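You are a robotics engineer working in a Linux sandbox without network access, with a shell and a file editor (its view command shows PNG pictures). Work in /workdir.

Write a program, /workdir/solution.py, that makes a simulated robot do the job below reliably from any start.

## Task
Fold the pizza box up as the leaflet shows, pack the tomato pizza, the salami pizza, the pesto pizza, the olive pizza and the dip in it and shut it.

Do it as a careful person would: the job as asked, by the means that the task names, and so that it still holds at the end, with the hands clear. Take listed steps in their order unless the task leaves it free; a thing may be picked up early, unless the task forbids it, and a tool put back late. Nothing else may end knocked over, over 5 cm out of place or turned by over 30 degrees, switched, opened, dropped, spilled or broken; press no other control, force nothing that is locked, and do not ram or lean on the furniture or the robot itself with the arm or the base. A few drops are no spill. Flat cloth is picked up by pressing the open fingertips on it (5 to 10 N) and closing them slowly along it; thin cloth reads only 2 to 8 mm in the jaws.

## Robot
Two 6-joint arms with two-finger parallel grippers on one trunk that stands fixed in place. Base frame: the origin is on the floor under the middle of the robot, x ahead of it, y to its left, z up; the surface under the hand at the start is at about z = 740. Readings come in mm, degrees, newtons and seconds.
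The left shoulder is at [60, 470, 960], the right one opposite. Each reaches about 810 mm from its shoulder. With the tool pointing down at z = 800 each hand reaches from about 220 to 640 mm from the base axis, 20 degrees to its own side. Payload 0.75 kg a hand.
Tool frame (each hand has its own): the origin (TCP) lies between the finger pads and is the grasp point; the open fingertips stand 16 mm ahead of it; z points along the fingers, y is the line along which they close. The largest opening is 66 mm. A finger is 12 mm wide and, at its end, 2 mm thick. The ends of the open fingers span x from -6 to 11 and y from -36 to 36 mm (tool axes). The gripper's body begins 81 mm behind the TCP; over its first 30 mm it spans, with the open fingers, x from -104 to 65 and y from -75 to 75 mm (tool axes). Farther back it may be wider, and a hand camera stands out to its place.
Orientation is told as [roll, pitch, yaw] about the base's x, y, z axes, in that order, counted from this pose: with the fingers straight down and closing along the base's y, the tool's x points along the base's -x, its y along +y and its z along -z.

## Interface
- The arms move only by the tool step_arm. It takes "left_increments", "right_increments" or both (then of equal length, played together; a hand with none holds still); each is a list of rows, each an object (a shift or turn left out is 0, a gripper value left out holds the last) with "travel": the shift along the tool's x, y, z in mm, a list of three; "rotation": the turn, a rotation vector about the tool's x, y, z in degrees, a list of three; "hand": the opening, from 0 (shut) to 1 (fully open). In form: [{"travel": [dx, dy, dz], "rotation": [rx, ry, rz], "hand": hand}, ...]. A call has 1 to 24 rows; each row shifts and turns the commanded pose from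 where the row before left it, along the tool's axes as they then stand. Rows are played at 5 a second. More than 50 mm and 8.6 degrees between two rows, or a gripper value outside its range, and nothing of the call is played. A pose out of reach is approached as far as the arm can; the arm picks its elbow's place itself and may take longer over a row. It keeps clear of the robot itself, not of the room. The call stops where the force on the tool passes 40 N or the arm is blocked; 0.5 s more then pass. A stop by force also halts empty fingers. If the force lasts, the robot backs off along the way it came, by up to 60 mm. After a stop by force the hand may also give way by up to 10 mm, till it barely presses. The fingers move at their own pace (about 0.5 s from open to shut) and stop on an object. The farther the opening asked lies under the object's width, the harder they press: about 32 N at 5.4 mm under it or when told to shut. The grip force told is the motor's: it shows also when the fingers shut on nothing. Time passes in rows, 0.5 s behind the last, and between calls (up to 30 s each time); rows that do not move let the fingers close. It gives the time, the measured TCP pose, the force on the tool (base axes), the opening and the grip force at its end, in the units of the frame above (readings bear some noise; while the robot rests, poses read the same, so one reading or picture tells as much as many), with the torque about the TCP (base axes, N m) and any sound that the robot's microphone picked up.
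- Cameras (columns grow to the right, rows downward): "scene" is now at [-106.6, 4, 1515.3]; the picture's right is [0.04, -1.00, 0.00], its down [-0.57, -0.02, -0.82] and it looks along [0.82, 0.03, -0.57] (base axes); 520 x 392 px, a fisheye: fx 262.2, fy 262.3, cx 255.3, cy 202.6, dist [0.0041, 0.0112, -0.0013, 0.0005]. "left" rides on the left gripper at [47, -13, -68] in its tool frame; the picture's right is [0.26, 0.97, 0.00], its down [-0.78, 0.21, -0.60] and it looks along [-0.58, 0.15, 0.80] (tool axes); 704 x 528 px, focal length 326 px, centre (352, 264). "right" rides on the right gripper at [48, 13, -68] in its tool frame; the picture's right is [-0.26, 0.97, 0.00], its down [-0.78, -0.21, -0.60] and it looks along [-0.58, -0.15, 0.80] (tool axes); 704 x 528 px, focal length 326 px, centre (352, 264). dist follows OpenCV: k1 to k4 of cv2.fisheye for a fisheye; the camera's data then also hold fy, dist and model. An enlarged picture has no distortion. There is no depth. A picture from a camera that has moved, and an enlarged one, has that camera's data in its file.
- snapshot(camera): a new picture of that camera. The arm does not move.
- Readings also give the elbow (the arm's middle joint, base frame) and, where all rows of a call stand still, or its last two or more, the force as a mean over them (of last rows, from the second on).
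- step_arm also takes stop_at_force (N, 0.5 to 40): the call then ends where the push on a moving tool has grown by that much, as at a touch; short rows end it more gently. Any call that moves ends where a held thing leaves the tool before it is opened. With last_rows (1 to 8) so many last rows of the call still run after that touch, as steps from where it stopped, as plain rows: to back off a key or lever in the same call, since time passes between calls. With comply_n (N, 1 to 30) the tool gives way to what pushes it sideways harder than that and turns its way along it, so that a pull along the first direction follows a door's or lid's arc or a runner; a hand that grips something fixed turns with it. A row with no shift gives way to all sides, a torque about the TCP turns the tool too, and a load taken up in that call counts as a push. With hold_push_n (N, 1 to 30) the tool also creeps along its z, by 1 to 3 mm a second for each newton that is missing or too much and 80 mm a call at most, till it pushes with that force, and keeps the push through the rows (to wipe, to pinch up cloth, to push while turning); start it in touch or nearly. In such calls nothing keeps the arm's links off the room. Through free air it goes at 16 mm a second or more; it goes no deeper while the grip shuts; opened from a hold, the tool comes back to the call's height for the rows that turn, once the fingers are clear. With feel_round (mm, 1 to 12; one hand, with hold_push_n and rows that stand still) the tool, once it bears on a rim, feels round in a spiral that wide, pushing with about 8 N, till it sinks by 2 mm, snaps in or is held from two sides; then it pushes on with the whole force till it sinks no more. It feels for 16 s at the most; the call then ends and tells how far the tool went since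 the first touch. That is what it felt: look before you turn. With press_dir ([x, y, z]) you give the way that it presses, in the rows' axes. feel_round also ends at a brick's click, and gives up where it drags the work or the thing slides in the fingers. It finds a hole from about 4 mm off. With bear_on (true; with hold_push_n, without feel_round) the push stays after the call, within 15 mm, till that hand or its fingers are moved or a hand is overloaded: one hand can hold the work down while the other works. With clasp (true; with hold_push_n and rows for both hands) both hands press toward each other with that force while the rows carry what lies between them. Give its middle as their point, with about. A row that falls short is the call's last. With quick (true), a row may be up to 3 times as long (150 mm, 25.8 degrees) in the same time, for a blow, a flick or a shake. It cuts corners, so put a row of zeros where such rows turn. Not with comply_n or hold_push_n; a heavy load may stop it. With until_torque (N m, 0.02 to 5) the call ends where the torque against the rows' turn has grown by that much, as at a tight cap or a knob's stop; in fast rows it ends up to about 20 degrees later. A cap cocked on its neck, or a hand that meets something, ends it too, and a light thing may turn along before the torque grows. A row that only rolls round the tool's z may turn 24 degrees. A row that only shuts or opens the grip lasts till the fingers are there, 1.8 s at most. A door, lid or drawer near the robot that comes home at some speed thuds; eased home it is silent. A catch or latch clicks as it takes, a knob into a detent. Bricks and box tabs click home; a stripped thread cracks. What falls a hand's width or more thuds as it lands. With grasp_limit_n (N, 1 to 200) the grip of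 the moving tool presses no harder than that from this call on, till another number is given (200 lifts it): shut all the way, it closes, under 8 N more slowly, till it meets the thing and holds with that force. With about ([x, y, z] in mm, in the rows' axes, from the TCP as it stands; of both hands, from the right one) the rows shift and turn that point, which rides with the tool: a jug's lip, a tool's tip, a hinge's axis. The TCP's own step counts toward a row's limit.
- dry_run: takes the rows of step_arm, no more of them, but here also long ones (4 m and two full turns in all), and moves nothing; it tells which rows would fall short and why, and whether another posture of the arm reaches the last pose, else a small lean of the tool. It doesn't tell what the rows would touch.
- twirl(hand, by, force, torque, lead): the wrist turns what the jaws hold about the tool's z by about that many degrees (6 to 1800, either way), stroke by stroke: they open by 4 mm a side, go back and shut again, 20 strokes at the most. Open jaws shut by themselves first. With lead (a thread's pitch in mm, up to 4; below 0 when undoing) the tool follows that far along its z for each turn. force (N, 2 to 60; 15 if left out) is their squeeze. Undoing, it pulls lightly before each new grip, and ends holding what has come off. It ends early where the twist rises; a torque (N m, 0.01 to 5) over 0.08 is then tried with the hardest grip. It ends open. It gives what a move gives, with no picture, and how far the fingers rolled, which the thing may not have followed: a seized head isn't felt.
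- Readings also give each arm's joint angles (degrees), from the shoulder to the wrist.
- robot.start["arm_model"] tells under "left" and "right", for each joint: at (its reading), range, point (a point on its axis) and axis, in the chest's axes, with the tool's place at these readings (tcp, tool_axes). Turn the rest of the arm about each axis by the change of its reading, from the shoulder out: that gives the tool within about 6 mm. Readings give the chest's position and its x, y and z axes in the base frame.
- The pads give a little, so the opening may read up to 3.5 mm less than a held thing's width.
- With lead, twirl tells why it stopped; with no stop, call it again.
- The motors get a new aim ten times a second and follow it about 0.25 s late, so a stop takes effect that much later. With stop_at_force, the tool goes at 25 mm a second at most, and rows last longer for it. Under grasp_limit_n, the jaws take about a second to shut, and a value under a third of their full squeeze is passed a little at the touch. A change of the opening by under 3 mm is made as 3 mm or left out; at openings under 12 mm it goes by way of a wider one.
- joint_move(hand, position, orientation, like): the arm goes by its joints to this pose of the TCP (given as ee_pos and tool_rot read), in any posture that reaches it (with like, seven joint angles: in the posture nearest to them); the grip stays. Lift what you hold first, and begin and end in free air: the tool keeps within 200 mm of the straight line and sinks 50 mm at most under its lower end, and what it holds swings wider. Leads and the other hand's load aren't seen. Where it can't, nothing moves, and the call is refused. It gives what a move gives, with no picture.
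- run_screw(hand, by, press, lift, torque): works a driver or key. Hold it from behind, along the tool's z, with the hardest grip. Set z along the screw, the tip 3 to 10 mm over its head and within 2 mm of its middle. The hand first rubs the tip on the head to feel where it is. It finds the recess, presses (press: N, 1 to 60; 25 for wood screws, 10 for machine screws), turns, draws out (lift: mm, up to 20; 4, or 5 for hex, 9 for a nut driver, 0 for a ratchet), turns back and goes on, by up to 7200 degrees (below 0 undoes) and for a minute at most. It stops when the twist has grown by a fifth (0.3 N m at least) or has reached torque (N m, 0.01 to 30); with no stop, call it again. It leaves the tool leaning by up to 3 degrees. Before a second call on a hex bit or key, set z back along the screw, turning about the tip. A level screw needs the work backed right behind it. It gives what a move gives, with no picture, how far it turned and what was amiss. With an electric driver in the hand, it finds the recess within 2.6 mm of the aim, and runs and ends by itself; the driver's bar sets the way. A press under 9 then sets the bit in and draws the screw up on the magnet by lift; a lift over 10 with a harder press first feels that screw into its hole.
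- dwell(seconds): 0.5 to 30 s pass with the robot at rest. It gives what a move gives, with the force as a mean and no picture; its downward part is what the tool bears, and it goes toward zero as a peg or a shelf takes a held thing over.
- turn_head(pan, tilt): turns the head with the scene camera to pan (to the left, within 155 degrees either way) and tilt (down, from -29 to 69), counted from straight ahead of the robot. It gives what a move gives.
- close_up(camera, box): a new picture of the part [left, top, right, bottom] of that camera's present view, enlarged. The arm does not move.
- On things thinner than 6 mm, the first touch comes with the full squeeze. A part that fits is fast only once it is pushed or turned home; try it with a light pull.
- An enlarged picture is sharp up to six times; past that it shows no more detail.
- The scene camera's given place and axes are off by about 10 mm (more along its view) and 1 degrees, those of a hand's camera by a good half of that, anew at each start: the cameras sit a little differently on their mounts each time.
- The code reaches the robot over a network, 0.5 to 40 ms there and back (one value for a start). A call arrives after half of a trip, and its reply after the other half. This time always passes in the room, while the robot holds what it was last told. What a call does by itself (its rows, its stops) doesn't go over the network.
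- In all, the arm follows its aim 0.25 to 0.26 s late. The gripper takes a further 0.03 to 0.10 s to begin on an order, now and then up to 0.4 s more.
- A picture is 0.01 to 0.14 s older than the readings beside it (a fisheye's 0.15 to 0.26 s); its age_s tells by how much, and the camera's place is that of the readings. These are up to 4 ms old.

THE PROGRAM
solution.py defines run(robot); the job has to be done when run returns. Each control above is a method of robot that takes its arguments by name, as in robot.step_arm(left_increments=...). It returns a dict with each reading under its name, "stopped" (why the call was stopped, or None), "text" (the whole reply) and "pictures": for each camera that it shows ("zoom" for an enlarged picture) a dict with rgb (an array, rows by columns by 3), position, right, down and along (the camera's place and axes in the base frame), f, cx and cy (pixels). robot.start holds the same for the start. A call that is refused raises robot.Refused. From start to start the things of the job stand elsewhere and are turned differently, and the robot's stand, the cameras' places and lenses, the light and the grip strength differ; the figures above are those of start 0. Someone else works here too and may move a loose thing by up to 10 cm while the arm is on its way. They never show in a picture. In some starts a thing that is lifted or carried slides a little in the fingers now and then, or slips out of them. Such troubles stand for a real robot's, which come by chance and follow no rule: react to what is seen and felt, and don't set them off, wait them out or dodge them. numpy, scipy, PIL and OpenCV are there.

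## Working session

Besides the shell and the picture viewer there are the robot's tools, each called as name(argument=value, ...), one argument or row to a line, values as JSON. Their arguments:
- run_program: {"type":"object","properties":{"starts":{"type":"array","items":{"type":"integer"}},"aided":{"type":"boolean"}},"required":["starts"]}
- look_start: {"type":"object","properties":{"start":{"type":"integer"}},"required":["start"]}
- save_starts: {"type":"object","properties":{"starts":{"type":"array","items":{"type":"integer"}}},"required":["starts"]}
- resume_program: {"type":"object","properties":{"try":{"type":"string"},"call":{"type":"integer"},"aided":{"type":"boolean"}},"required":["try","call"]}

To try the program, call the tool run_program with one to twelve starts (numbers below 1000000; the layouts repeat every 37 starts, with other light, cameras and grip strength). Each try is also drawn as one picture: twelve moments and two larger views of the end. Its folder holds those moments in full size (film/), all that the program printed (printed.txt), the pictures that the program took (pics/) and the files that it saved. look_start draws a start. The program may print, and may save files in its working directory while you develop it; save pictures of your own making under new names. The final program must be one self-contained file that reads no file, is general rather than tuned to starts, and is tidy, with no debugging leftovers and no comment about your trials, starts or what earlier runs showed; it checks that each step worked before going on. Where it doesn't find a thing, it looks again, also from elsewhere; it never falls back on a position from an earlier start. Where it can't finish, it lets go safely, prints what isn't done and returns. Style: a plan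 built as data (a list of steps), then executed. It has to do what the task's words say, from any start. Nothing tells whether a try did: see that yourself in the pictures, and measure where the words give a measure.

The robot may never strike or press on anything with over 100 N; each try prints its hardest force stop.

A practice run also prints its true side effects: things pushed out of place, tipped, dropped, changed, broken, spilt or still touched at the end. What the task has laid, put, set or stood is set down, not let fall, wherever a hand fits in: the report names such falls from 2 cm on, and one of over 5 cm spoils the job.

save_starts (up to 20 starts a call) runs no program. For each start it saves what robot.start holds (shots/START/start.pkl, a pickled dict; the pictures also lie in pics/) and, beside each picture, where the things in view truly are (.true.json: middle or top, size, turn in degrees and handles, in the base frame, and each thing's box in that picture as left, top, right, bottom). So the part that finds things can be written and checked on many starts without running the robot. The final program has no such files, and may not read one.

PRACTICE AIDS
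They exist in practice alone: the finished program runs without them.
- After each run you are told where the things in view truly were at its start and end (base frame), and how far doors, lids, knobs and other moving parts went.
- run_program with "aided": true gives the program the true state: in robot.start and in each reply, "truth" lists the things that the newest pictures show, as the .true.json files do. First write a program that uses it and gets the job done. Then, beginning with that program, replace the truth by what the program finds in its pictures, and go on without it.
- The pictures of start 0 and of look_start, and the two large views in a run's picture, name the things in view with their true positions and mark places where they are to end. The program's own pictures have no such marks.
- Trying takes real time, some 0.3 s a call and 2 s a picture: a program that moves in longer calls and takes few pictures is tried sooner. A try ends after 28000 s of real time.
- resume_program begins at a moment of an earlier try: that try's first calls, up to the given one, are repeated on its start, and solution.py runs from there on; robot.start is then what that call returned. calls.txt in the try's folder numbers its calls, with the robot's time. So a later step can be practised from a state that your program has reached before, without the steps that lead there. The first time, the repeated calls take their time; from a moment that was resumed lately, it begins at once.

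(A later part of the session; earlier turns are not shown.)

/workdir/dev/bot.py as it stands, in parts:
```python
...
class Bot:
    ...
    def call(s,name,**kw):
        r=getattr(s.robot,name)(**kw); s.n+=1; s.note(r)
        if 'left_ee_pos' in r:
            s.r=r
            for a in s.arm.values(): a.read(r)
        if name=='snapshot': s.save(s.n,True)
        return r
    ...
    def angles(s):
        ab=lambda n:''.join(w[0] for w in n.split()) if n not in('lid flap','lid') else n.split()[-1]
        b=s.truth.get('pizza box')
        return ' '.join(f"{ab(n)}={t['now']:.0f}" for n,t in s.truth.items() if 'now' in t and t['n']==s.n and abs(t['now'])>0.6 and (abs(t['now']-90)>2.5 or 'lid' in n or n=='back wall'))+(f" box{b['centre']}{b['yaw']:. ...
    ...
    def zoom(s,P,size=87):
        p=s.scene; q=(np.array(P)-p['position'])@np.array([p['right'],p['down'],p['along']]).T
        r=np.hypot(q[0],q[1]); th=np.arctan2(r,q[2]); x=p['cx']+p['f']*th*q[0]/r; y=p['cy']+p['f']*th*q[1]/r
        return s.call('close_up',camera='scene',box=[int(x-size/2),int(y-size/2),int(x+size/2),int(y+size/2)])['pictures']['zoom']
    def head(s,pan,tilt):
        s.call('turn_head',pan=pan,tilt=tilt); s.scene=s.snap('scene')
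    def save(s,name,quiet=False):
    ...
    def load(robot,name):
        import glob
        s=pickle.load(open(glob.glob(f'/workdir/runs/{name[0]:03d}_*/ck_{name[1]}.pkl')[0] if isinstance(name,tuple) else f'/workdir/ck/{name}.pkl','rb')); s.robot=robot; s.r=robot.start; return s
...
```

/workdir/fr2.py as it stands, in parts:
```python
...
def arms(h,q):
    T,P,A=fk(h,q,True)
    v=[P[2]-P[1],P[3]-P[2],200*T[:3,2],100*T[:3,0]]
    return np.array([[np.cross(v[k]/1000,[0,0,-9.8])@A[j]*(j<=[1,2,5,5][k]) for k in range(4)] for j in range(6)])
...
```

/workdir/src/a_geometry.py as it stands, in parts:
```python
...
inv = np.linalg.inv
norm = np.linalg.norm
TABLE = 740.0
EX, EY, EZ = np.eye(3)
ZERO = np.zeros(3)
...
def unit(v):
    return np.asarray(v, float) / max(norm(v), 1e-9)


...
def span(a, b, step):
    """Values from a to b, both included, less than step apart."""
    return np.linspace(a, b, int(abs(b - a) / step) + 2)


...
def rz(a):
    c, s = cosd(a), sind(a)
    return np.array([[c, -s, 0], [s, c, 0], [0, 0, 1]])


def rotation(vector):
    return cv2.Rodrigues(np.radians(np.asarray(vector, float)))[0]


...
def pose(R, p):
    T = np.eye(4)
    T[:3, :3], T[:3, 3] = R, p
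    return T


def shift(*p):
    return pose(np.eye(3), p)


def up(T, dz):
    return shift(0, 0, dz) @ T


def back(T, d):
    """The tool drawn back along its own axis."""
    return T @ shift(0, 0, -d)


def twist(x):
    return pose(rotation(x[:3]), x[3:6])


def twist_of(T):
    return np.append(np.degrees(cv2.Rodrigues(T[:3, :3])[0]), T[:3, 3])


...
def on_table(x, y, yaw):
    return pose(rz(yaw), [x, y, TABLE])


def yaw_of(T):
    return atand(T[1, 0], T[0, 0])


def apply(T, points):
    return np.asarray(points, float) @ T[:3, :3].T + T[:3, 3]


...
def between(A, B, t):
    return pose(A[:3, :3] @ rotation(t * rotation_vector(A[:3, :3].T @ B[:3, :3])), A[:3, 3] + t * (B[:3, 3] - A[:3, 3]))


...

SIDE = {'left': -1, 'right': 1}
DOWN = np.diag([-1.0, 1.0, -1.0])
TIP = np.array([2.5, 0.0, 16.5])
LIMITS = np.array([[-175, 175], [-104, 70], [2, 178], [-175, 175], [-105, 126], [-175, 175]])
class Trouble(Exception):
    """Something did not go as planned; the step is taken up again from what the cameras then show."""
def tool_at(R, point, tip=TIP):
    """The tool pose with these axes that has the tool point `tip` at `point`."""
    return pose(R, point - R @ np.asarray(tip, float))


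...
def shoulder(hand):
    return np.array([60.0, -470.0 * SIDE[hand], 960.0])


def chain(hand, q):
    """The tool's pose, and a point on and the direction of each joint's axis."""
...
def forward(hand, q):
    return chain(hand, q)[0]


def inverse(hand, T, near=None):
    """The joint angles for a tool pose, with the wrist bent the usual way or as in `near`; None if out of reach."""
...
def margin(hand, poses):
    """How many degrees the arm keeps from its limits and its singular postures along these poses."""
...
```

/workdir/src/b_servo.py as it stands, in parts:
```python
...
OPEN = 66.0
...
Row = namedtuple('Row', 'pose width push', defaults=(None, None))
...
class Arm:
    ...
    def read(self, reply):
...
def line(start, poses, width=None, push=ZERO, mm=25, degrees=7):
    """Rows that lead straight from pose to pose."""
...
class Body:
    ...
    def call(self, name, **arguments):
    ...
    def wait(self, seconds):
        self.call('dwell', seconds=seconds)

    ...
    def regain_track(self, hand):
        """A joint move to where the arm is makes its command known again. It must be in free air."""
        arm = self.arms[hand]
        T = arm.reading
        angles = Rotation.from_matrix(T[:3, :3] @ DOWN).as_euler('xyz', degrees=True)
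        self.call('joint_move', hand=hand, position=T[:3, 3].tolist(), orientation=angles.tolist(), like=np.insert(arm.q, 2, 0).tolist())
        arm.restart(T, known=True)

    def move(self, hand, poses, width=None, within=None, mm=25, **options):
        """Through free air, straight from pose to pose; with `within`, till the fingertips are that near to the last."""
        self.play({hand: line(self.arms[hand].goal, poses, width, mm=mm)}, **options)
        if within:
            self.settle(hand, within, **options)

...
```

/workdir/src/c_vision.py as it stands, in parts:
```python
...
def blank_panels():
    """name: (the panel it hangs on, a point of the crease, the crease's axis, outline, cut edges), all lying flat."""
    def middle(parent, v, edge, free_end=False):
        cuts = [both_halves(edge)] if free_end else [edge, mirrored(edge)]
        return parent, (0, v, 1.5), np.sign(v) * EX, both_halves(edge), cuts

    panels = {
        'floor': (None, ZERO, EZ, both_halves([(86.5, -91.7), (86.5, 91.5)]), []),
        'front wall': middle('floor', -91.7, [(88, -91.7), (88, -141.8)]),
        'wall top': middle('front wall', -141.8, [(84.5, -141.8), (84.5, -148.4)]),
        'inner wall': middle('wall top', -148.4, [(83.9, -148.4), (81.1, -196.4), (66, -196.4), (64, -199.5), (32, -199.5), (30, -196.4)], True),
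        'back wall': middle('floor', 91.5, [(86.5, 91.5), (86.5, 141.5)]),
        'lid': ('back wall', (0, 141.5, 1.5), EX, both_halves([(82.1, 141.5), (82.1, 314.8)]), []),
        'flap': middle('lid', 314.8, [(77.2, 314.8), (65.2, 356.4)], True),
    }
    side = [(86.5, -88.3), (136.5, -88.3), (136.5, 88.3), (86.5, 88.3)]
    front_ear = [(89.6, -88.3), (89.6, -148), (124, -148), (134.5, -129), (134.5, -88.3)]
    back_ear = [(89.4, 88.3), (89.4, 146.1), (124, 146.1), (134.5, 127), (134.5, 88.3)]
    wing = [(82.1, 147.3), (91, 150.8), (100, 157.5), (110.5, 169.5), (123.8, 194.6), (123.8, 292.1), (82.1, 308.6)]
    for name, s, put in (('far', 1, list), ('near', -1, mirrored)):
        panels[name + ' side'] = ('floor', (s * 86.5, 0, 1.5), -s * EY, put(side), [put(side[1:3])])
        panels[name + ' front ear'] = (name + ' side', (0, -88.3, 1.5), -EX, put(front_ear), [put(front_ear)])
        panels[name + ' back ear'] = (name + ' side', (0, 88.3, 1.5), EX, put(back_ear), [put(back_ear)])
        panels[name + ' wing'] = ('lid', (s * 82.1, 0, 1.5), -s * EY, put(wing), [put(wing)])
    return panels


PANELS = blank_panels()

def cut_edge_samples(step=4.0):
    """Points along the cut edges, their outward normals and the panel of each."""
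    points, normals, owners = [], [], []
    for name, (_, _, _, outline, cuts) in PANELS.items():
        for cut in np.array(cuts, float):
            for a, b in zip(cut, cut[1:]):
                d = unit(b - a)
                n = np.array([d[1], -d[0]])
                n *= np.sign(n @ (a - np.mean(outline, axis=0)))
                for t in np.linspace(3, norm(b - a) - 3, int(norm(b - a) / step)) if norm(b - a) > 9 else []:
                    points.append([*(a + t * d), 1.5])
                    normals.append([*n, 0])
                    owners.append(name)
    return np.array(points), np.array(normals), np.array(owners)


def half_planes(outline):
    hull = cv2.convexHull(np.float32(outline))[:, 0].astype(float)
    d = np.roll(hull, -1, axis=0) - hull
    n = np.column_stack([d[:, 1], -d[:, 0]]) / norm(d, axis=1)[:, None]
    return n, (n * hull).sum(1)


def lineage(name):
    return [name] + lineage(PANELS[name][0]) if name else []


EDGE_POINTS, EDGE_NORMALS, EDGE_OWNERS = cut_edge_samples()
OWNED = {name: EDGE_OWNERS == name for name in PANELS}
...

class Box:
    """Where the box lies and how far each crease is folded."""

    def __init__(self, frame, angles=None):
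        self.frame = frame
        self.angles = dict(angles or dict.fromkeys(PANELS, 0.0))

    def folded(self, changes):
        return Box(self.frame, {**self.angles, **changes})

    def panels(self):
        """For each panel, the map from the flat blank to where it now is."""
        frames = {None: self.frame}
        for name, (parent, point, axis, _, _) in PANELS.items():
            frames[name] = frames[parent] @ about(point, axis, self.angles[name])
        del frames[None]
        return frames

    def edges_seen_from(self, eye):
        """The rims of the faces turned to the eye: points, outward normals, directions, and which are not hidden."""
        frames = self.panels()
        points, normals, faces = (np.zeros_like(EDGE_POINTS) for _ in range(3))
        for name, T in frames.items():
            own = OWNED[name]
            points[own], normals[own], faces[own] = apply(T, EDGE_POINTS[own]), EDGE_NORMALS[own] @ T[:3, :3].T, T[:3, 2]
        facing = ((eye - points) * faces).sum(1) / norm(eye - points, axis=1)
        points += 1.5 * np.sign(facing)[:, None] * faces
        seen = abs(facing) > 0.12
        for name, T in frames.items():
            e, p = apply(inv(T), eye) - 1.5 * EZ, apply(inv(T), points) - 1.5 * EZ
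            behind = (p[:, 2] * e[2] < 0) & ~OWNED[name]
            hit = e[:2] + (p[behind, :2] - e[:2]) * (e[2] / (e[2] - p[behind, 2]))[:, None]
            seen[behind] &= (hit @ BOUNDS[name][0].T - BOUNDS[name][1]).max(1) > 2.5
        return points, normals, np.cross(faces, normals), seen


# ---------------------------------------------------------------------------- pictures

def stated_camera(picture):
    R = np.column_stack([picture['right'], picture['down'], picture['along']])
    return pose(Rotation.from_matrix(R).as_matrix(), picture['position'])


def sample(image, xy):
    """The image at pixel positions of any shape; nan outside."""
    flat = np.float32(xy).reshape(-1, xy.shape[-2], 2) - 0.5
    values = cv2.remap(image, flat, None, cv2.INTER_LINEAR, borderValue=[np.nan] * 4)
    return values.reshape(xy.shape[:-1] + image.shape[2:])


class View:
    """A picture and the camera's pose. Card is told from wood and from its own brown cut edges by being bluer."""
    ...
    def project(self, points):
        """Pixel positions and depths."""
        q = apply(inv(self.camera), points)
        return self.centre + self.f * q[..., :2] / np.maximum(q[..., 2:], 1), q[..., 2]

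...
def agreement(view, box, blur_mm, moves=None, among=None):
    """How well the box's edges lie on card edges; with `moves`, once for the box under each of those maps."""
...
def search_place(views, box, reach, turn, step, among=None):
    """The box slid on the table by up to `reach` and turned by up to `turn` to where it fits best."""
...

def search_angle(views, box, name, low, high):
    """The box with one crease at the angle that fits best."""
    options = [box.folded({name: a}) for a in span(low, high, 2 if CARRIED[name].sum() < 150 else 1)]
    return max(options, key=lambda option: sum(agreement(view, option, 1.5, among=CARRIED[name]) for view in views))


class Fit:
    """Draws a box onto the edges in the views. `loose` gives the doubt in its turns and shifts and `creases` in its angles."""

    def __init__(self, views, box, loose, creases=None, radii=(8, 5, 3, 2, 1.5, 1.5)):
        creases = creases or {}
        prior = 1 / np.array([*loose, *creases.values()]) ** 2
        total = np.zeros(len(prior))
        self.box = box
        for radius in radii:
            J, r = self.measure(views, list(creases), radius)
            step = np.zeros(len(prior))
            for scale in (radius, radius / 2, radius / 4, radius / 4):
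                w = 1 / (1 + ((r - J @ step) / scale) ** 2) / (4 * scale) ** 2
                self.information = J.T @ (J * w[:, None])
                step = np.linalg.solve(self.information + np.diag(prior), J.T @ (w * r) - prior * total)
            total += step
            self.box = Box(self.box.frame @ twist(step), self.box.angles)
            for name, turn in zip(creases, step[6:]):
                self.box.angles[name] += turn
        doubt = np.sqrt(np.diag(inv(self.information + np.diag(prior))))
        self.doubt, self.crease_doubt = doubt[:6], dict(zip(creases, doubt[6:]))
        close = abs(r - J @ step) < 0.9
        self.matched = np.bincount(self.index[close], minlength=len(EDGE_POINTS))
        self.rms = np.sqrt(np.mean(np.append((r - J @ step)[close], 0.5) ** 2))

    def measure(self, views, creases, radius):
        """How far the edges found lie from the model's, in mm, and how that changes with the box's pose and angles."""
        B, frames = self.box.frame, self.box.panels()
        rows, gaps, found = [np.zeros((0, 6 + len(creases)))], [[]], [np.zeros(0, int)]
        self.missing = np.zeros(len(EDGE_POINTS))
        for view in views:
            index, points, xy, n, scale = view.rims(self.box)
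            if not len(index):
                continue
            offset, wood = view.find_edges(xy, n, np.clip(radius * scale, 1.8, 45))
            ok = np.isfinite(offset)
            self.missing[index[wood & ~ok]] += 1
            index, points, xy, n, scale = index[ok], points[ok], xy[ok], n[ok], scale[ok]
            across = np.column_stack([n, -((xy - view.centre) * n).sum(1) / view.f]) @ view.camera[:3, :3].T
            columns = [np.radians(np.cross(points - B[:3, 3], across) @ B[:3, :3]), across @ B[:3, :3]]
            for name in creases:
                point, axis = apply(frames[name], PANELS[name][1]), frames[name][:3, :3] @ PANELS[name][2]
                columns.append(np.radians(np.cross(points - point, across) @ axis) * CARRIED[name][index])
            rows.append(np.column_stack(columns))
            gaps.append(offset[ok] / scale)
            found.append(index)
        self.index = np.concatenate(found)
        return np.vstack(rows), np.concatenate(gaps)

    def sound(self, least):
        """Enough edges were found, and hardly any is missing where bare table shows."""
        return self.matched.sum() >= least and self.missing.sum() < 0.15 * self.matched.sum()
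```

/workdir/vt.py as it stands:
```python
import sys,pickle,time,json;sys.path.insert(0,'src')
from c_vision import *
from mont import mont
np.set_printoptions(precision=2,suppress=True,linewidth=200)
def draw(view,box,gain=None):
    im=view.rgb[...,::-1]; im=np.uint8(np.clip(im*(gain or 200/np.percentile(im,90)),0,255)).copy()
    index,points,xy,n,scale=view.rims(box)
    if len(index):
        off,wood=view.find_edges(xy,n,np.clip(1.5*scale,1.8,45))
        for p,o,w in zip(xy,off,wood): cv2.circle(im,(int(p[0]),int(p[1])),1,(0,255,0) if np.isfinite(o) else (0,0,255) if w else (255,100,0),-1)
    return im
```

```bash
cd /workdir; python3 - <<'EOF'
s=open('src/c_vision.py').read()
a=s.index('def cut_edge_samples'); b=s.index('def half_planes')
s=s[:a]+'''def edge_samples():
    """Points along the cut edges and creases: each with its outward normal, its panel and the panel that hangs there."""
    samples = []
    for name, (parent, _, _, outline, cuts) in PANELS.items():
        edges = [(a, b, 4.0, name, '') for cut in cuts for a, b in zip(cut, cut[1:])]
        for a, b, step, owner, hung in edges + [(outline[0], outline[-1], 6.0, parent, name)] * bool(parent):
            a, length, d = np.array(a), norm(np.subtract(b, a)), unit(np.subtract(b, a))
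            n = np.array([d[1], -d[0]])
            n *= np.sign(n @ (a - np.mean(outline, axis=0))) * (-1 if hung else 1)
            if length > 9:
                samples += [([*(a + t * d), 1.5], [*n, 0], owner, hung) for t in np.linspace(3, length - 3, int(length / step))]
    return map(np.array, zip(*samples))


'''+s[b:]
a=s.index('EDGE_POINTS, EDGE_NORMALS'); b=s.index('class Box')
s=s[:a]+'''EDGE_POINTS, EDGE_NORMALS, EDGE_OWNERS, EDGE_HUNG = edge_samples()
OWNED = {name: EDGE_OWNERS == name for name in PANELS}
HUNG = {name: EDGE_HUNG == name for name in PANELS}
CARRIED = {name: np.array([name in lineage(owner) for owner in EDGE_OWNERS]) for name in PANELS}
BOUNDS = {name: half_planes(panel[3]) for name, panel in PANELS.items()}
CREASES = [name for name in PANELS if name != 'floor']


'''+s[b:]
a=s.index('    def edges_seen_from'); b=s.index('# ---------------------------------------------------------------------------- pictures')
s=s[:a]+'''    def edges(self):
        """Where the edge samples are."""
        points = np.zeros_like(EDGE_POINTS)
        for name, T in self.panels().items():
            points[OWNED[name]] = apply(T, EDGE_POINTS[OWNED[name]])
        return points

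    def distance(self, points):
        """How far each point is from the card."""
        gaps = []
        for name, T in self.panels().items():
            p = apply(inv(T), points)
            gaps.append(np.hypot(np.maximum((p[:, :2] @ BOUNDS[name][0].T - BOUNDS[name][1]).max(1), 0), p[:, 2] - 1.5) - 1.5)
        return np.min(gaps, axis=0)

    def edges_seen_from(self, eye):
        """The rims of the faces turned to the eye: points, outward normals, directions, and which are not hidden."""
        frames = self.panels()
        points, normals, faces, onward = (np.zeros_like(EDGE_POINTS) for _ in range(4))
        for name, T in frames.items():
            own, R = OWNED[name], T[:3, :3]
            points[own], normals[own], faces[own] = apply(T, EDGE_POINTS[own]), EDGE_NORMALS[own] @ R.T, R[:, 2]
            onward[HUNG[name]] = EDGE_NORMALS[HUNG[name]] @ R.T
        along, sight = np.cross(faces, normals), (eye - points) / norm(eye - points, axis=1)[:, None]
        facing, across = (sight * faces).sum(1), np.cross(along, sight)
        across *= (np.sign((across * normals).sum(1)) / norm(across, axis=1))[:, None]
        crease = EDGE_HUNG != ''
        seen = (abs(facing) > 0.12) & (~crease | ((across * onward).sum(1) < -0.12))
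        normals[crease] = across[crease]
        points += 1.5 * np.where(crease[:, None], across, np.sign(facing)[:, None] * faces)
        for name, T in frames.items():
            e, p = apply(inv(T), eye) - 1.5 * EZ, apply(inv(T), points) - 1.5 * EZ
            behind = seen & (p[:, 2] * e[2] < 0) & ~OWNED[name] & ~HUNG[name]
            hit = e[:2] + (p[behind, :2] - e[:2]) * (e[2] / (e[2] - p[behind, 2]))[:, None]
            seen[behind] = (hit @ BOUNDS[name][0].T - BOUNDS[name][1]).max(1) > 2.5
        return points, normals, along, seen


'''+s[b:]
a=s.index('def search_angle'); b=s.index('class Fit')
s=s[:a]+'''def search_angles(views, box, ranges, among):
    """The box with these creases at the angles within their ranges that fit best, on a coarse grid and then a finer one."""
    step = {name: 60 / (10 + np.sqrt(CARRIED[name].sum())) * len(ranges) for name in ranges}
    for blur in (1.5 * len(ranges), 1.5):
        options = [box.folded(dict(zip(ranges, angles))) for angles in product(*(span(*ranges[name], step[name]) for name in ranges))]
        box = max(options, key=lambda option: sum(agreement(view, option, blur, among=among) for view in views))
        ranges = {name: (box.angles[name] - step[name], box.angles[name] + step[name]) for name in ranges}
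        step = {name: step[name] / 2.5 for name in ranges}
    return box


ON_TABLE = (0.01, 0.01, 5, 15, 15, 0.01)


'''+s[b:]
s=s.replace("radii=(8, 5, 3, 2, 1.5, 1.5)):\n        creases = creases or {}","radii=(8, 5, 3, 2, 1.5, 1.5), among=None):\n        creases = creases or {}\n        self.among = np.ones(len(EDGE_POINTS), bool) if among is None else among")
s=s.replace("ok = np.isfinite(offset)\n            self.missing[index[wood & ~ok]] += 1","ok = np.isfinite(offset) & self.among[index]\n            self.missing[index[wood & ~ok & self.among[index]]] += 1")
s=s.replace("(82.1, 147.3), (91, 150.8), (100, 157.5), (110.5, 169.5)","(82.1, 147.5), (91, 150.7), (100.3, 157.1), (110.6, 169.3)")
open('src/c_vision.py','w').write(s)
EOF
cat > src/d_cell.py <<'EOF'
from b_servo import *
from c_vision import *


# ---------------------------------------------------------------------------- the work place

PARKED = {hand: pose(DOWN, [260, -400 * s, 980]) for hand, s in SIDE.items()}
WATCHING = {'left': pose(rz(-90) @ DOWN, [330, 330, 1000]), 'right': pose(rz(90) @ DOWN, [330, -310, 920])}
HEAD_POSES = [(0, 50), (20, 45), (-20, 45)]
DECK_X, DECK_Z = 174.0, 836.0  # the hands must keep beyond or above this edge of the robot's stand
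BOARD = TABLE + 10
# Looks at the flat blank that tell an arm's errors: the point (u, v), the tool's tilt about x and y, its yaw and the distance.
SURVEY = {
    'left': [(60, 100, 0, 0, 90, 170), (0, 280, -45, 0, -45, 260), (60, 100, 30, -30, -90, 260), (60, 0, -45, 0, 90, 260),
             (-60, 200, 0, 45, -90, 260), (60, 280, 0, -30, -90, 210), (60, 100, -30, 30, -135, 260), (0, 200, 30, 0, 0, 210),
             (60, 200, 0, -45, 180, 210), (60, 280, -30, 30, -135, 260)],
    'right': [(60, 0, 0, 0, 180, 260), (60, -150, 45, 0, -135, 210), (60, -80, -30, -30, 90, 260), (-60, -80, 0, 45, 90, 260),
              (60, 100, 20, -20, 45, 260), (0, -80, -30, -30, 180, 210), (0, 0, 45, 0, 45, 260), (60, 0, 30, 30, -45, 210),
              (60, -150, 0, -45, 180, 210), (60, -80, 45, 0, 180, 260)]}
USUAL_PLACE = on_table(325, -50, 0)


def hand_balls(hand, T, width):
    """Balls that stand for the fingers, the gripper and the forearm: their middles and radii."""
    finger = [(2.5, 1.5, 13, 3.5), (2.5, 4, 4, 6.5), (2, 7.5, -10, 10), (1, 12, -30, 15), (0, 15, -58, 21)]
    balls = [(x, s * (y + width / 2), z, r) for x, y, z, r in finger for s in (1, -1)]
    balls += [(0, y, -88, 23) for y in (-58, -20, 20, 58)] + [(52, 14 * SIDE[hand], -82, 18), (-92, 0, -118, 30), (-52, 0, -108, 25)]
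    balls = np.array(balls + [(0, 0, z, 38) for z in (-125, -165, -205)], float)
    middles, q = apply(T, balls[:, :3]), inverse(hand, T)
    if q is None:
        return middles, balls[:, 3]
    elbow, wrist = chain(hand, q)[1][2:4]
    return np.vstack([middles, np.linspace(wrist, elbow, 7)]), np.append(balls[:, 3], [40] * 7)


class Cell(Body):
    """The robot with what it knows of its own errors, the box, the board and the food."""

    def __init__(self, robot):
        super().__init__(robot)
        self.box, self.board, self.food = Box(USUAL_PLACE), None, {}
        self.head_mount, self.scene, self.notes = np.eye(4), None, {}

    # ------------------------------------------------------------------------ moving about

    def clearance(self, hand, T, width):
        """How far the hand and forearm keep from the box, the table, the stand and the other hand."""
        middles, radii = hand_balls(hand, T, width)
        other = self.arms[OTHER[hand]]
        others, their_radii = hand_balls(other.hand, other.tool(), other.width)
        stand = np.hypot(np.maximum(middles[:, 0] - DECK_X, 0), np.maximum(middles[:, 2] - DECK_Z, 0))
        apart = (norm(middles[:, None] - others, axis=2) - their_radii).min(1) - 10
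        return (np.min([self.box.distance(middles), middles[:, 2] - TABLE, stand, apart], axis=0) - radii).min()

    def route(self, hand, T, height):
        """Poses that lead to T at no less than this height, with the wrist turning by its joints on the way across."""
        arm = self.arms[hand]
        A, B = (up(P, max(height - P[2, 3], 0)) for P in (arm.goal, T))
        a, b = inverse(hand, inv(arm.base) @ A, arm.aimed), inverse(hand, inv(arm.base) @ B)
        if a is None or b is None:
            return None
        n = int(max(norm(B[:3, 3] - A[:3, 3]) / 35, abs(b - a).max() / 8)) + 1
        across = [pose((arm.base @ forward(hand, a + t * (b - a)))[:3, :3], A[:3, 3] + t * (B[:3, 3] - A[:3, 3]))
                  for t in np.arange(1, n + 1) / n]
        poses = [row.pose for row in line(arm.goal, [A])] + across + [row.pose for row in line(B, [T])]
        return poses if all(inverse(hand, inv(arm.base) @ P) is not None for P in poses) else None

    def travel(self, hand, T, width=None, **options):
        """To T by the lowest route that keeps clear of things."""
        arm, best = self.arms[hand], (-np.inf, None)
        opening = arm.width if width is None else width
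        wanted = min(15, self.clearance(hand, arm.goal, opening) - 1, self.clearance(hand, T, opening) - 1)
        for height in (0, 835, 870, 910, 960, 1010):
            poses = self.route(hand, T, height)
            if poses:
                best = max(best, (min(self.clearance(hand, P, opening) for P in poses), poses), key=lambda option: option[0])
            if best[0] >= wanted:
                break
        if best[1] is None:
            raise Trouble(f'the {hand} hand has no way there')
        arm.bias = np.zeros(6)
        self.play({hand: [Row(P, width, ZERO) for P in best[1]]}, **options)

    def withdraw(self, *hands, to=WATCHING):
        """The hands go where they hide little and their cameras face the box."""
        for hand in hands:
            if not np.allclose(self.arms[hand].goal, to[hand]) or self.arms[hand].width < OPEN - 2:
                self.travel(hand, to[hand])
                self.play({hand: [Row(to[hand], OPEN)]}, squeeze=200)
            if not self.arms[hand].known:
                self.regain_track(hand)
                self.move(hand, [to[hand]])

    def recover(self):
        """After trouble: each hand lets go, backs out the way it came in and withdraws."""
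        for hand, arm in self.arms.items():
            if self.clearance(hand, arm.tool(), arm.width) < 25:
                T, width = arm.tool(), min(arm.width + 14, OPEN)
                exits = [up(back(T, d), dz) for d, dz in ((60, 0), (45, 35), (0, 60))]
                exits = [P for P in exits if margin(hand, [P]) > -20] or exits
                out = max(exits, key=lambda P: sum(min(self.clearance(hand, between(T, P, t), width), 10) for t in (0.2, 0.5, 1)))
                self.play({hand: [Row(T, width, ZERO)] * 2 + line(T, [out], mm=15)}, squeeze=200)
        self.withdraw(*SIDE)

    # ------------------------------------------------------------------------ looking

    def turn_head(self, pan, tilt):
        self.call('turn_head', pan=pan, tilt=tilt)
        self.wait(2.5)
        self.scene = {key: value for key, value in self.call('snapshot', camera='scene')['pictures']['scene'].items() if key != 'rgb'}

    def head_view(self, points, border=8):
        """A close-up of the part of the head's view that holds these points."""
        q = apply(inv(stated_camera(self.scene) @ self.head_mount), points)
        r = np.hypot(q[:, 0], q[:, 1])
        xy = [self.scene['cx'], self.scene['cy']] + self.scene['f'] * q[:, :2] * (np.arctan2(r, q[:, 2]) / (r + 1e-6))[:, None]
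        part = np.clip([xy.min(0) - border, xy.max(0) + border], 0, [519, 391])
        picture = self.call('close_up', camera='scene', box=[int(x) for x in part.ravel()])['pictures']['zoom']
        return View(picture, stated_camera(picture) @ self.head_mount)

    def hand_view(self, hand):
        picture = self.call('snapshot', camera=hand)['pictures'][hand]
        return View(picture, self.arms[hand].tool() @ self.arms[hand].mount)

    def table_view(self):
        return self.head_view([[x, y, TABLE] for x in (200, 660) for y in (-430, 450)], border=0)

    def fit_box(self, views, watched, reach):
        """Fits the box near where it was. `watched` lists groups of creases, with their ranges, that may have turned."""
        steady = ~np.any([CARRIED[name] for group in watched for name in group] + [CARRIED['floor'] & False], axis=0)
        box = search_place(views, self.box, reach, reach / 4, np.clip(reach / 5, 3, 10), steady)
        box = Fit(views, box, ON_TABLE, radii=(8, 5, 3) if reach > 30 else (4, 2.5), among=steady).box
        for i, group in enumerate(watched):
            later = np.any([CARRIED[name] for rest in watched[i + 1:] for name in rest] + [steady], axis=0)
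            box = search_angles(views, box, group, ~later)
        creases = {name: 5 if any(name in group for group in watched) else 1 for name in CREASES if abs(box.angles[name]) > 3}
        return Fit(views, box, (0.01, 0.01, 1, 3, 3, 0.01), creases, radii=(3, 2, 1.5, 1.5))

    def look(self, watched=(), hands=()):
        """Measures the box anew; where it isn't found, with more cameras, farther about and with the head turned."""
        views = [self.head_view(self.box.edges())] + [self.hand_view(hand) for hand in hands]
        fit = self.fit_box(views, watched, 15)
        for head in [None] + HEAD_POSES[1:]:
            if fit.sound(70):
                break
            if head:
                self.turn_head(*head)
            views = [self.table_view()] + [self.hand_view(hand) for hand in SIDE]
            if head:
                self.turn_head(*HEAD_POSES[0])
            fit = max([self.fit_box(views, watched, reach) for reach in (15, 130)], key=lambda f: f.matched.sum() - 3 * f.missing.sum())
        if fit.matched.sum() < 50:
            raise Trouble('the box is not to be seen')
        self.box = fit.box
        return fit

    def confirm(self):
        """A last look before a hand closes in. The box may have shifted a little, but not been moved away."""
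        before = self.box.frame
        self.look()
        if norm(apply(self.box.frame, [[0, -150, 0], [0, 250, 0]]) - apply(before, [[0, -150, 0], [0, 250, 0]]), axis=1).max() > 14:
            raise Trouble('the box has been moved')

    # ------------------------------------------------------------------------ learning the robot's errors

    def sight_blank(self):
        """The blank as the head's stated pose has it."""
        for head in HEAD_POSES:
            self.turn_head(*head)
            view = self.table_view()
            rough = Fit([view], search_place([view], Box(USUAL_PLACE), 170, 42, 10), (0.01, 0.01, 10, 20, 20, 0.01), radii=(15, 10, 6, 4)).box
            if Fit([view], rough, (0.7, 0.7, 2, 30, 30, 15)).sound(90):
                return rough
        raise Trouble('the flat blank is not to be seen')

    def survey_pose(self, hand, look):
        """The pose for one look of the survey, shifted toward the usual place as far as the arm needs."""
        u, v, tilt_x, tilt_y, yaw, distance = look
        R = rotation([tilt_x, tilt_y, 0]) @ rz(yaw) @ DOWN
        for share in (1, 0.75, 0.5, 0.25, 0):
            T = tool_at(R, apply(between(USUAL_PLACE, self.box.frame, share), [u, v, 0]),
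                        apply(self.arms[hand].mount, [0, -0.25 * distance, distance]))
            if margin(hand, [T]) > 14 and 250 < T[0, 3] < 500 and T[1, 3] * SIDE[hand] < 300 and back(T, 130)[0, 3] > 190:
                break
        return T

    def survey(self, hand):
        """Pictures of the blank from many postures, each with the arm's reading."""
        arm, sightings = self.arms[hand], []
        poses = [self.survey_pose(hand, look) for look in SURVEY[hand]]
        while poses:
            self.travel(hand, poses.pop(int(np.argmin([abs(inverse(hand, T) - arm.aimed).max() for T in poses]))))
            sightings.append(Sighting(hand, self.hand_view(hand), arm.q, arm.mount, self.box))
        self.withdraw(hand, to=PARKED)
        return sightings

    def calibrate(self):
        """Learns the errors of both arms and all cameras from the flat blank, and where that lies."""
        for hand, arm in self.arms.items():
            self.regain_track(hand)
            arm.offsets, arm.base, self.head_mount = np.zeros(6), np.eye(4), np.eye(4)
            arm.mount = inv(arm.reading) @ stated_camera(self.call('snapshot', camera=hand)['pictures'][hand])
        self.withdraw(*SIDE, to=PARKED)
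        self.box = self.sight_blank()
        sightings = self.survey('left') + self.survey('right')
        if self.scene_pose != HEAD_POSES[0]:
            self.turn_head(*HEAD_POSES[0])
        edges = self.box.edges()
        views = [self.head_view(edges[part]) for part in (EDGE_POINTS[:, 1] < 100, EDGE_POINTS[:, 1] > 60)]
        seen = Fit(views, self.box, (0.7, 0.7, 2, 30, 30, 15), radii=(10, 6, 4, 3, 2, 1.5, 1.5))
        if not seen.sound(120):
            raise Trouble('the blank was moved during the survey')
        errors = solve_errors(sightings, self.box.frame)
        self.box = Box(on_table(*errors[:3]))
        for hand, arm in self.arms.items():
            arm.offsets, arm.base, askew = arm_errors(hand, errors)
            arm.mount, arm.goal = arm.mount @ askew, arm.tool()
        self.head_mount = inv(views[0].camera) @ self.box.frame @ inv(seen.box.frame) @ views[0].camera
        self.board = find_board(self.table_view())


def arm_errors(hand, errors):
    """From the solved vector: the joints' offsets, the shoulder's misplacement and the hand camera's."""
    own, root = errors[3:].reshape(2, 18)[list(SIDE).index(hand)], shift(*shoulder(hand))
    return own[:6], root @ twist(own[6:12]) @ inv(root), twist(own[12:])


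class Sighting:
    """One hand camera's picture of the flat blank, and where that lies as seen from the camera."""

    def __init__(self, hand, view, q, mount, box):
        self.hand, self.view, self.q, self.mount = hand, view, q, mount
        self.take(Fit([view], search_place([view], box, 72, 10, 8), (3, 3, 5, 30, 30, 12), radii=(20, 14, 10, 7, 5, 3, 2, 1.5, 1.5)))

    def take(self, fit):
        self.seen, self.sound = inv(self.view.camera) @ fit.box.frame, fit.sound(60)
        tool = inv(self.mount @ self.seen)
        carry = np.kron(np.eye(2), tool[:3, :3])
        carry[3:, :3] = np.radians(np.cross(tool[:3, 3], tool[:3, :3].T).T)
        play = carry @ np.diag([0.12] * 3 + [0.35] * 3) ** 2 @ carry.T
        self.weight = np.linalg.cholesky(inv(inv(fit.information + 1e-4 * np.eye(6)) + play)).T

    def camera(self, errors):
        offsets, base, askew = arm_errors(self.hand, errors)
        return base @ forward(self.hand, self.q + offsets) @ self.mount @ askew

    def misfit(self, errors):
        return self.weight @ twist_of(inv(self.camera(errors) @ self.seen) @ on_table(*errors[:3]))


def solve_errors(sightings, rough):
    """The blank's place and both arms' errors that agree best with all sightings."""
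    doubt = np.tile([2] * 6 + [0.3] * 3 + [2] * 3 + [0.6] * 3 + [4, 4, 7], 2)

    def solve(start, loss):
        misfits = lambda x: np.concatenate([s.misfit(x) for s in sightings if s.sound] + [x[3:] / doubt])
        return least_squares(misfits, start, loss=loss, f_scale=2.5, max_nfev=15).x

    errors = solve(solve(np.r_[rough[:2, 3], yaw_of(rough), np.zeros(36)], 'soft_l1'), 'cauchy')
    for s in sightings:
        s.view.camera = s.camera(errors)
        s.take(Fit([s.view], Box(on_table(*errors[:3])), (1, 1, 1, 4, 4, 4), radii=(5, 3, 2, 1.5, 1.5)))
    errors = solve(errors, 'cauchy')
    for hand in SIDE:
        if sum(s.sound and norm(s.misfit(errors)) < 5 for s in sightings if s.hand == hand) < 7:
            raise Trouble(f'the {hand} hand\'s pictures of the blank do not agree')
    return errors


def plan_view(view, corner, size, z, scale=1.0):
    """The level plane at height z as seen from above: rows run along x and columns along y from the corner."""
    x, y = np.meshgrid(*(corner[i] + (np.arange(int(size[i] * scale)) + 0.5) / scale for i in (0, 1)), indexing='ij')
    return sample(view.rgb, view.project(np.dstack([x, y, np.full(x.shape, z)]))[0])


def find_board(view):
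    """The foot of the dark board's near edge: x at y = 0, its slope, and the y of both its ends."""
    corner = np.array([440, -450])
    red = plan_view(view, corner, (170, 860), TABLE)[..., 0]
    dark = (red[9:-4] < 0.55 * red[:-13]) & (red[13:] < 0.55 * red[:-13])
    y = np.flatnonzero(dark.any(0))
    x, y = dark.argmax(0)[y] + 9 + corner[0], y + corner[1]
    lines = [(slope, np.histogram(x - slope * y, np.arange(430, 620, 3))) for slope in np.arange(-0.2, 0.2, 0.005)]
    slope, (counts, bins) = max(lines, key=lambda option: option[1][0].max())
    on = abs(x - slope * y - bins[counts.argmax()] - 1.5) < 3
    if on.sum() < 200:
        raise Trouble('the board is not to be seen')
    return (*np.polyfit(y[on], x[on], 1)[::-1], *np.percentile(y[on], [0.5, 99.5]))
EOF
python3 - <<'EOF'
s=open('/workdir/src/a_geometry.py').read()
s=s.replace("SIDE = {'left': -1, 'right': 1}\n","SIDE = {'left': -1, 'right': 1}\nOTHER = {'left': 'right', 'right': 'left'}\n")
open('/workdir/src/a_geometry.py','w').write(s)
s=open('/workdir/src/d_cell.py').read()
s=s.replace("""        self.call('turn_head', pan=pan, tilt=tilt)
        self.wait(2.5)
        self.scene = {key: value for key, value in self.call('snapshot', camera='scene')['pictures']['scene'].items() if key != 'rgb'}
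""","""        if self.head != (pan, tilt):
            self.call('turn_head', pan=pan, tilt=tilt)
            self.wait(2.5)
            self.head, self.scene = (pan, tilt), self.call('snapshot', camera='scene')['pictures']['scene']
""")
s=s.replace("self.head_mount, self.scene, self.notes = np.eye(4), None, {}","self.head, self.head_mount, self.scene, self.notes = None, np.eye(4), None, {}")
s=s.replace("        if self.scene_pose != HEAD_POSES[0]:\n            self.turn_head(*HEAD_POSES[0])\n","        self.turn_head(*HEAD_POSES[0])\n")
s=s.replace("""        for head in [None] + HEAD_POSES[1:]:
            if fit.sound(70):
                break
            if head:
                self.turn_head(*head)
            views = [self.table_view()] + [self.hand_view(hand) for hand in SIDE]
            if head:
                self.turn_head(*HEAD_POSES[0])
""","""        for head in HEAD_POSES:
            if fit.sound(70):
                break
            self.turn_head(*head)
            views = [self.table_view()] + [self.hand_view(hand) for hand in SIDE]
            self.turn_head(*HEAD_POSES[0])
""")
s=s.replace("steady = ~np.any([CARRIED[name] for group in watched for name in group] + [CARRIED['floor'] & False], axis=0)","steady = ~carried_by(watched)")
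s=s.replace("""            later = np.any([CARRIED[name] for rest in watched[i + 1:] for name in rest] + [steady], axis=0)
            box = search_angles(views, box, group, ~later)""","""            box = search_angles(views, box, group, carried_by([group]) & ~carried_by(watched[i + 1:]))""")
open('/workdir/src/d_cell.py','w').write(s)
s=open('/workdir/src/c_vision.py').read()
s=s.replace("class Box:",'''def carried_by(groups):
    """Which edge samples move with the creases named in these groups."""
    return sum((CARRIED[name] for group in groups for name in group), np.zeros(len(EDGE_POINTS))) > 0


class Box:''')
open('/workdir/src/c_vision.py','w').write(s)
EOF
cat > t10.py <<'EOF'
from t6 import *
from d_cell import *
OUT=pickle.load(open('all6.pkl','rb')); print(len(EDGE_POINTS))
for s,(b,obs,t,x) in OUT.items():
    d=pickle.load(open(f'runs/069_start{s}/data.pkl','rb')); Z=[p for h,r,p in d['pics'] if h=='zoom']
    B=on_table(*x[:3]); v=View(Z[1],stated_camera(Z[1])); f=Fit([v],b,(0.7,0.7,2,30,30,15)); v.camera=B@inv(f.box.frame)@v.camera
    print(s,np.array(find_board(v)),B[0,3]-t['centre'][0])
    t0=time.time(); S=[Sighting(o['h'],View(o['p'],o['T']@o['mount']),o['q'],o['mount'],b) for o in obs]; e=solve_errors(S,b.frame); print(e[:3],time.time()-t0,[round(norm(a.misfit(e)),1) for a in S])
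EOF
python3 t10.py
```

```text
795Traceback (most recent call last):
  File "/workdir/t10.py", line 7, in <module>
    print(s,np.array(find_board(v)),B[0,3]-t['centre'][0])
                     ~~~~~~~~~~^^^
  File "/workdir/src/d_cell.py", line 284, in find_board
    raise Trouble('the board is not to be seen')
a_geometry.Trouble: the board is not to be seen
```

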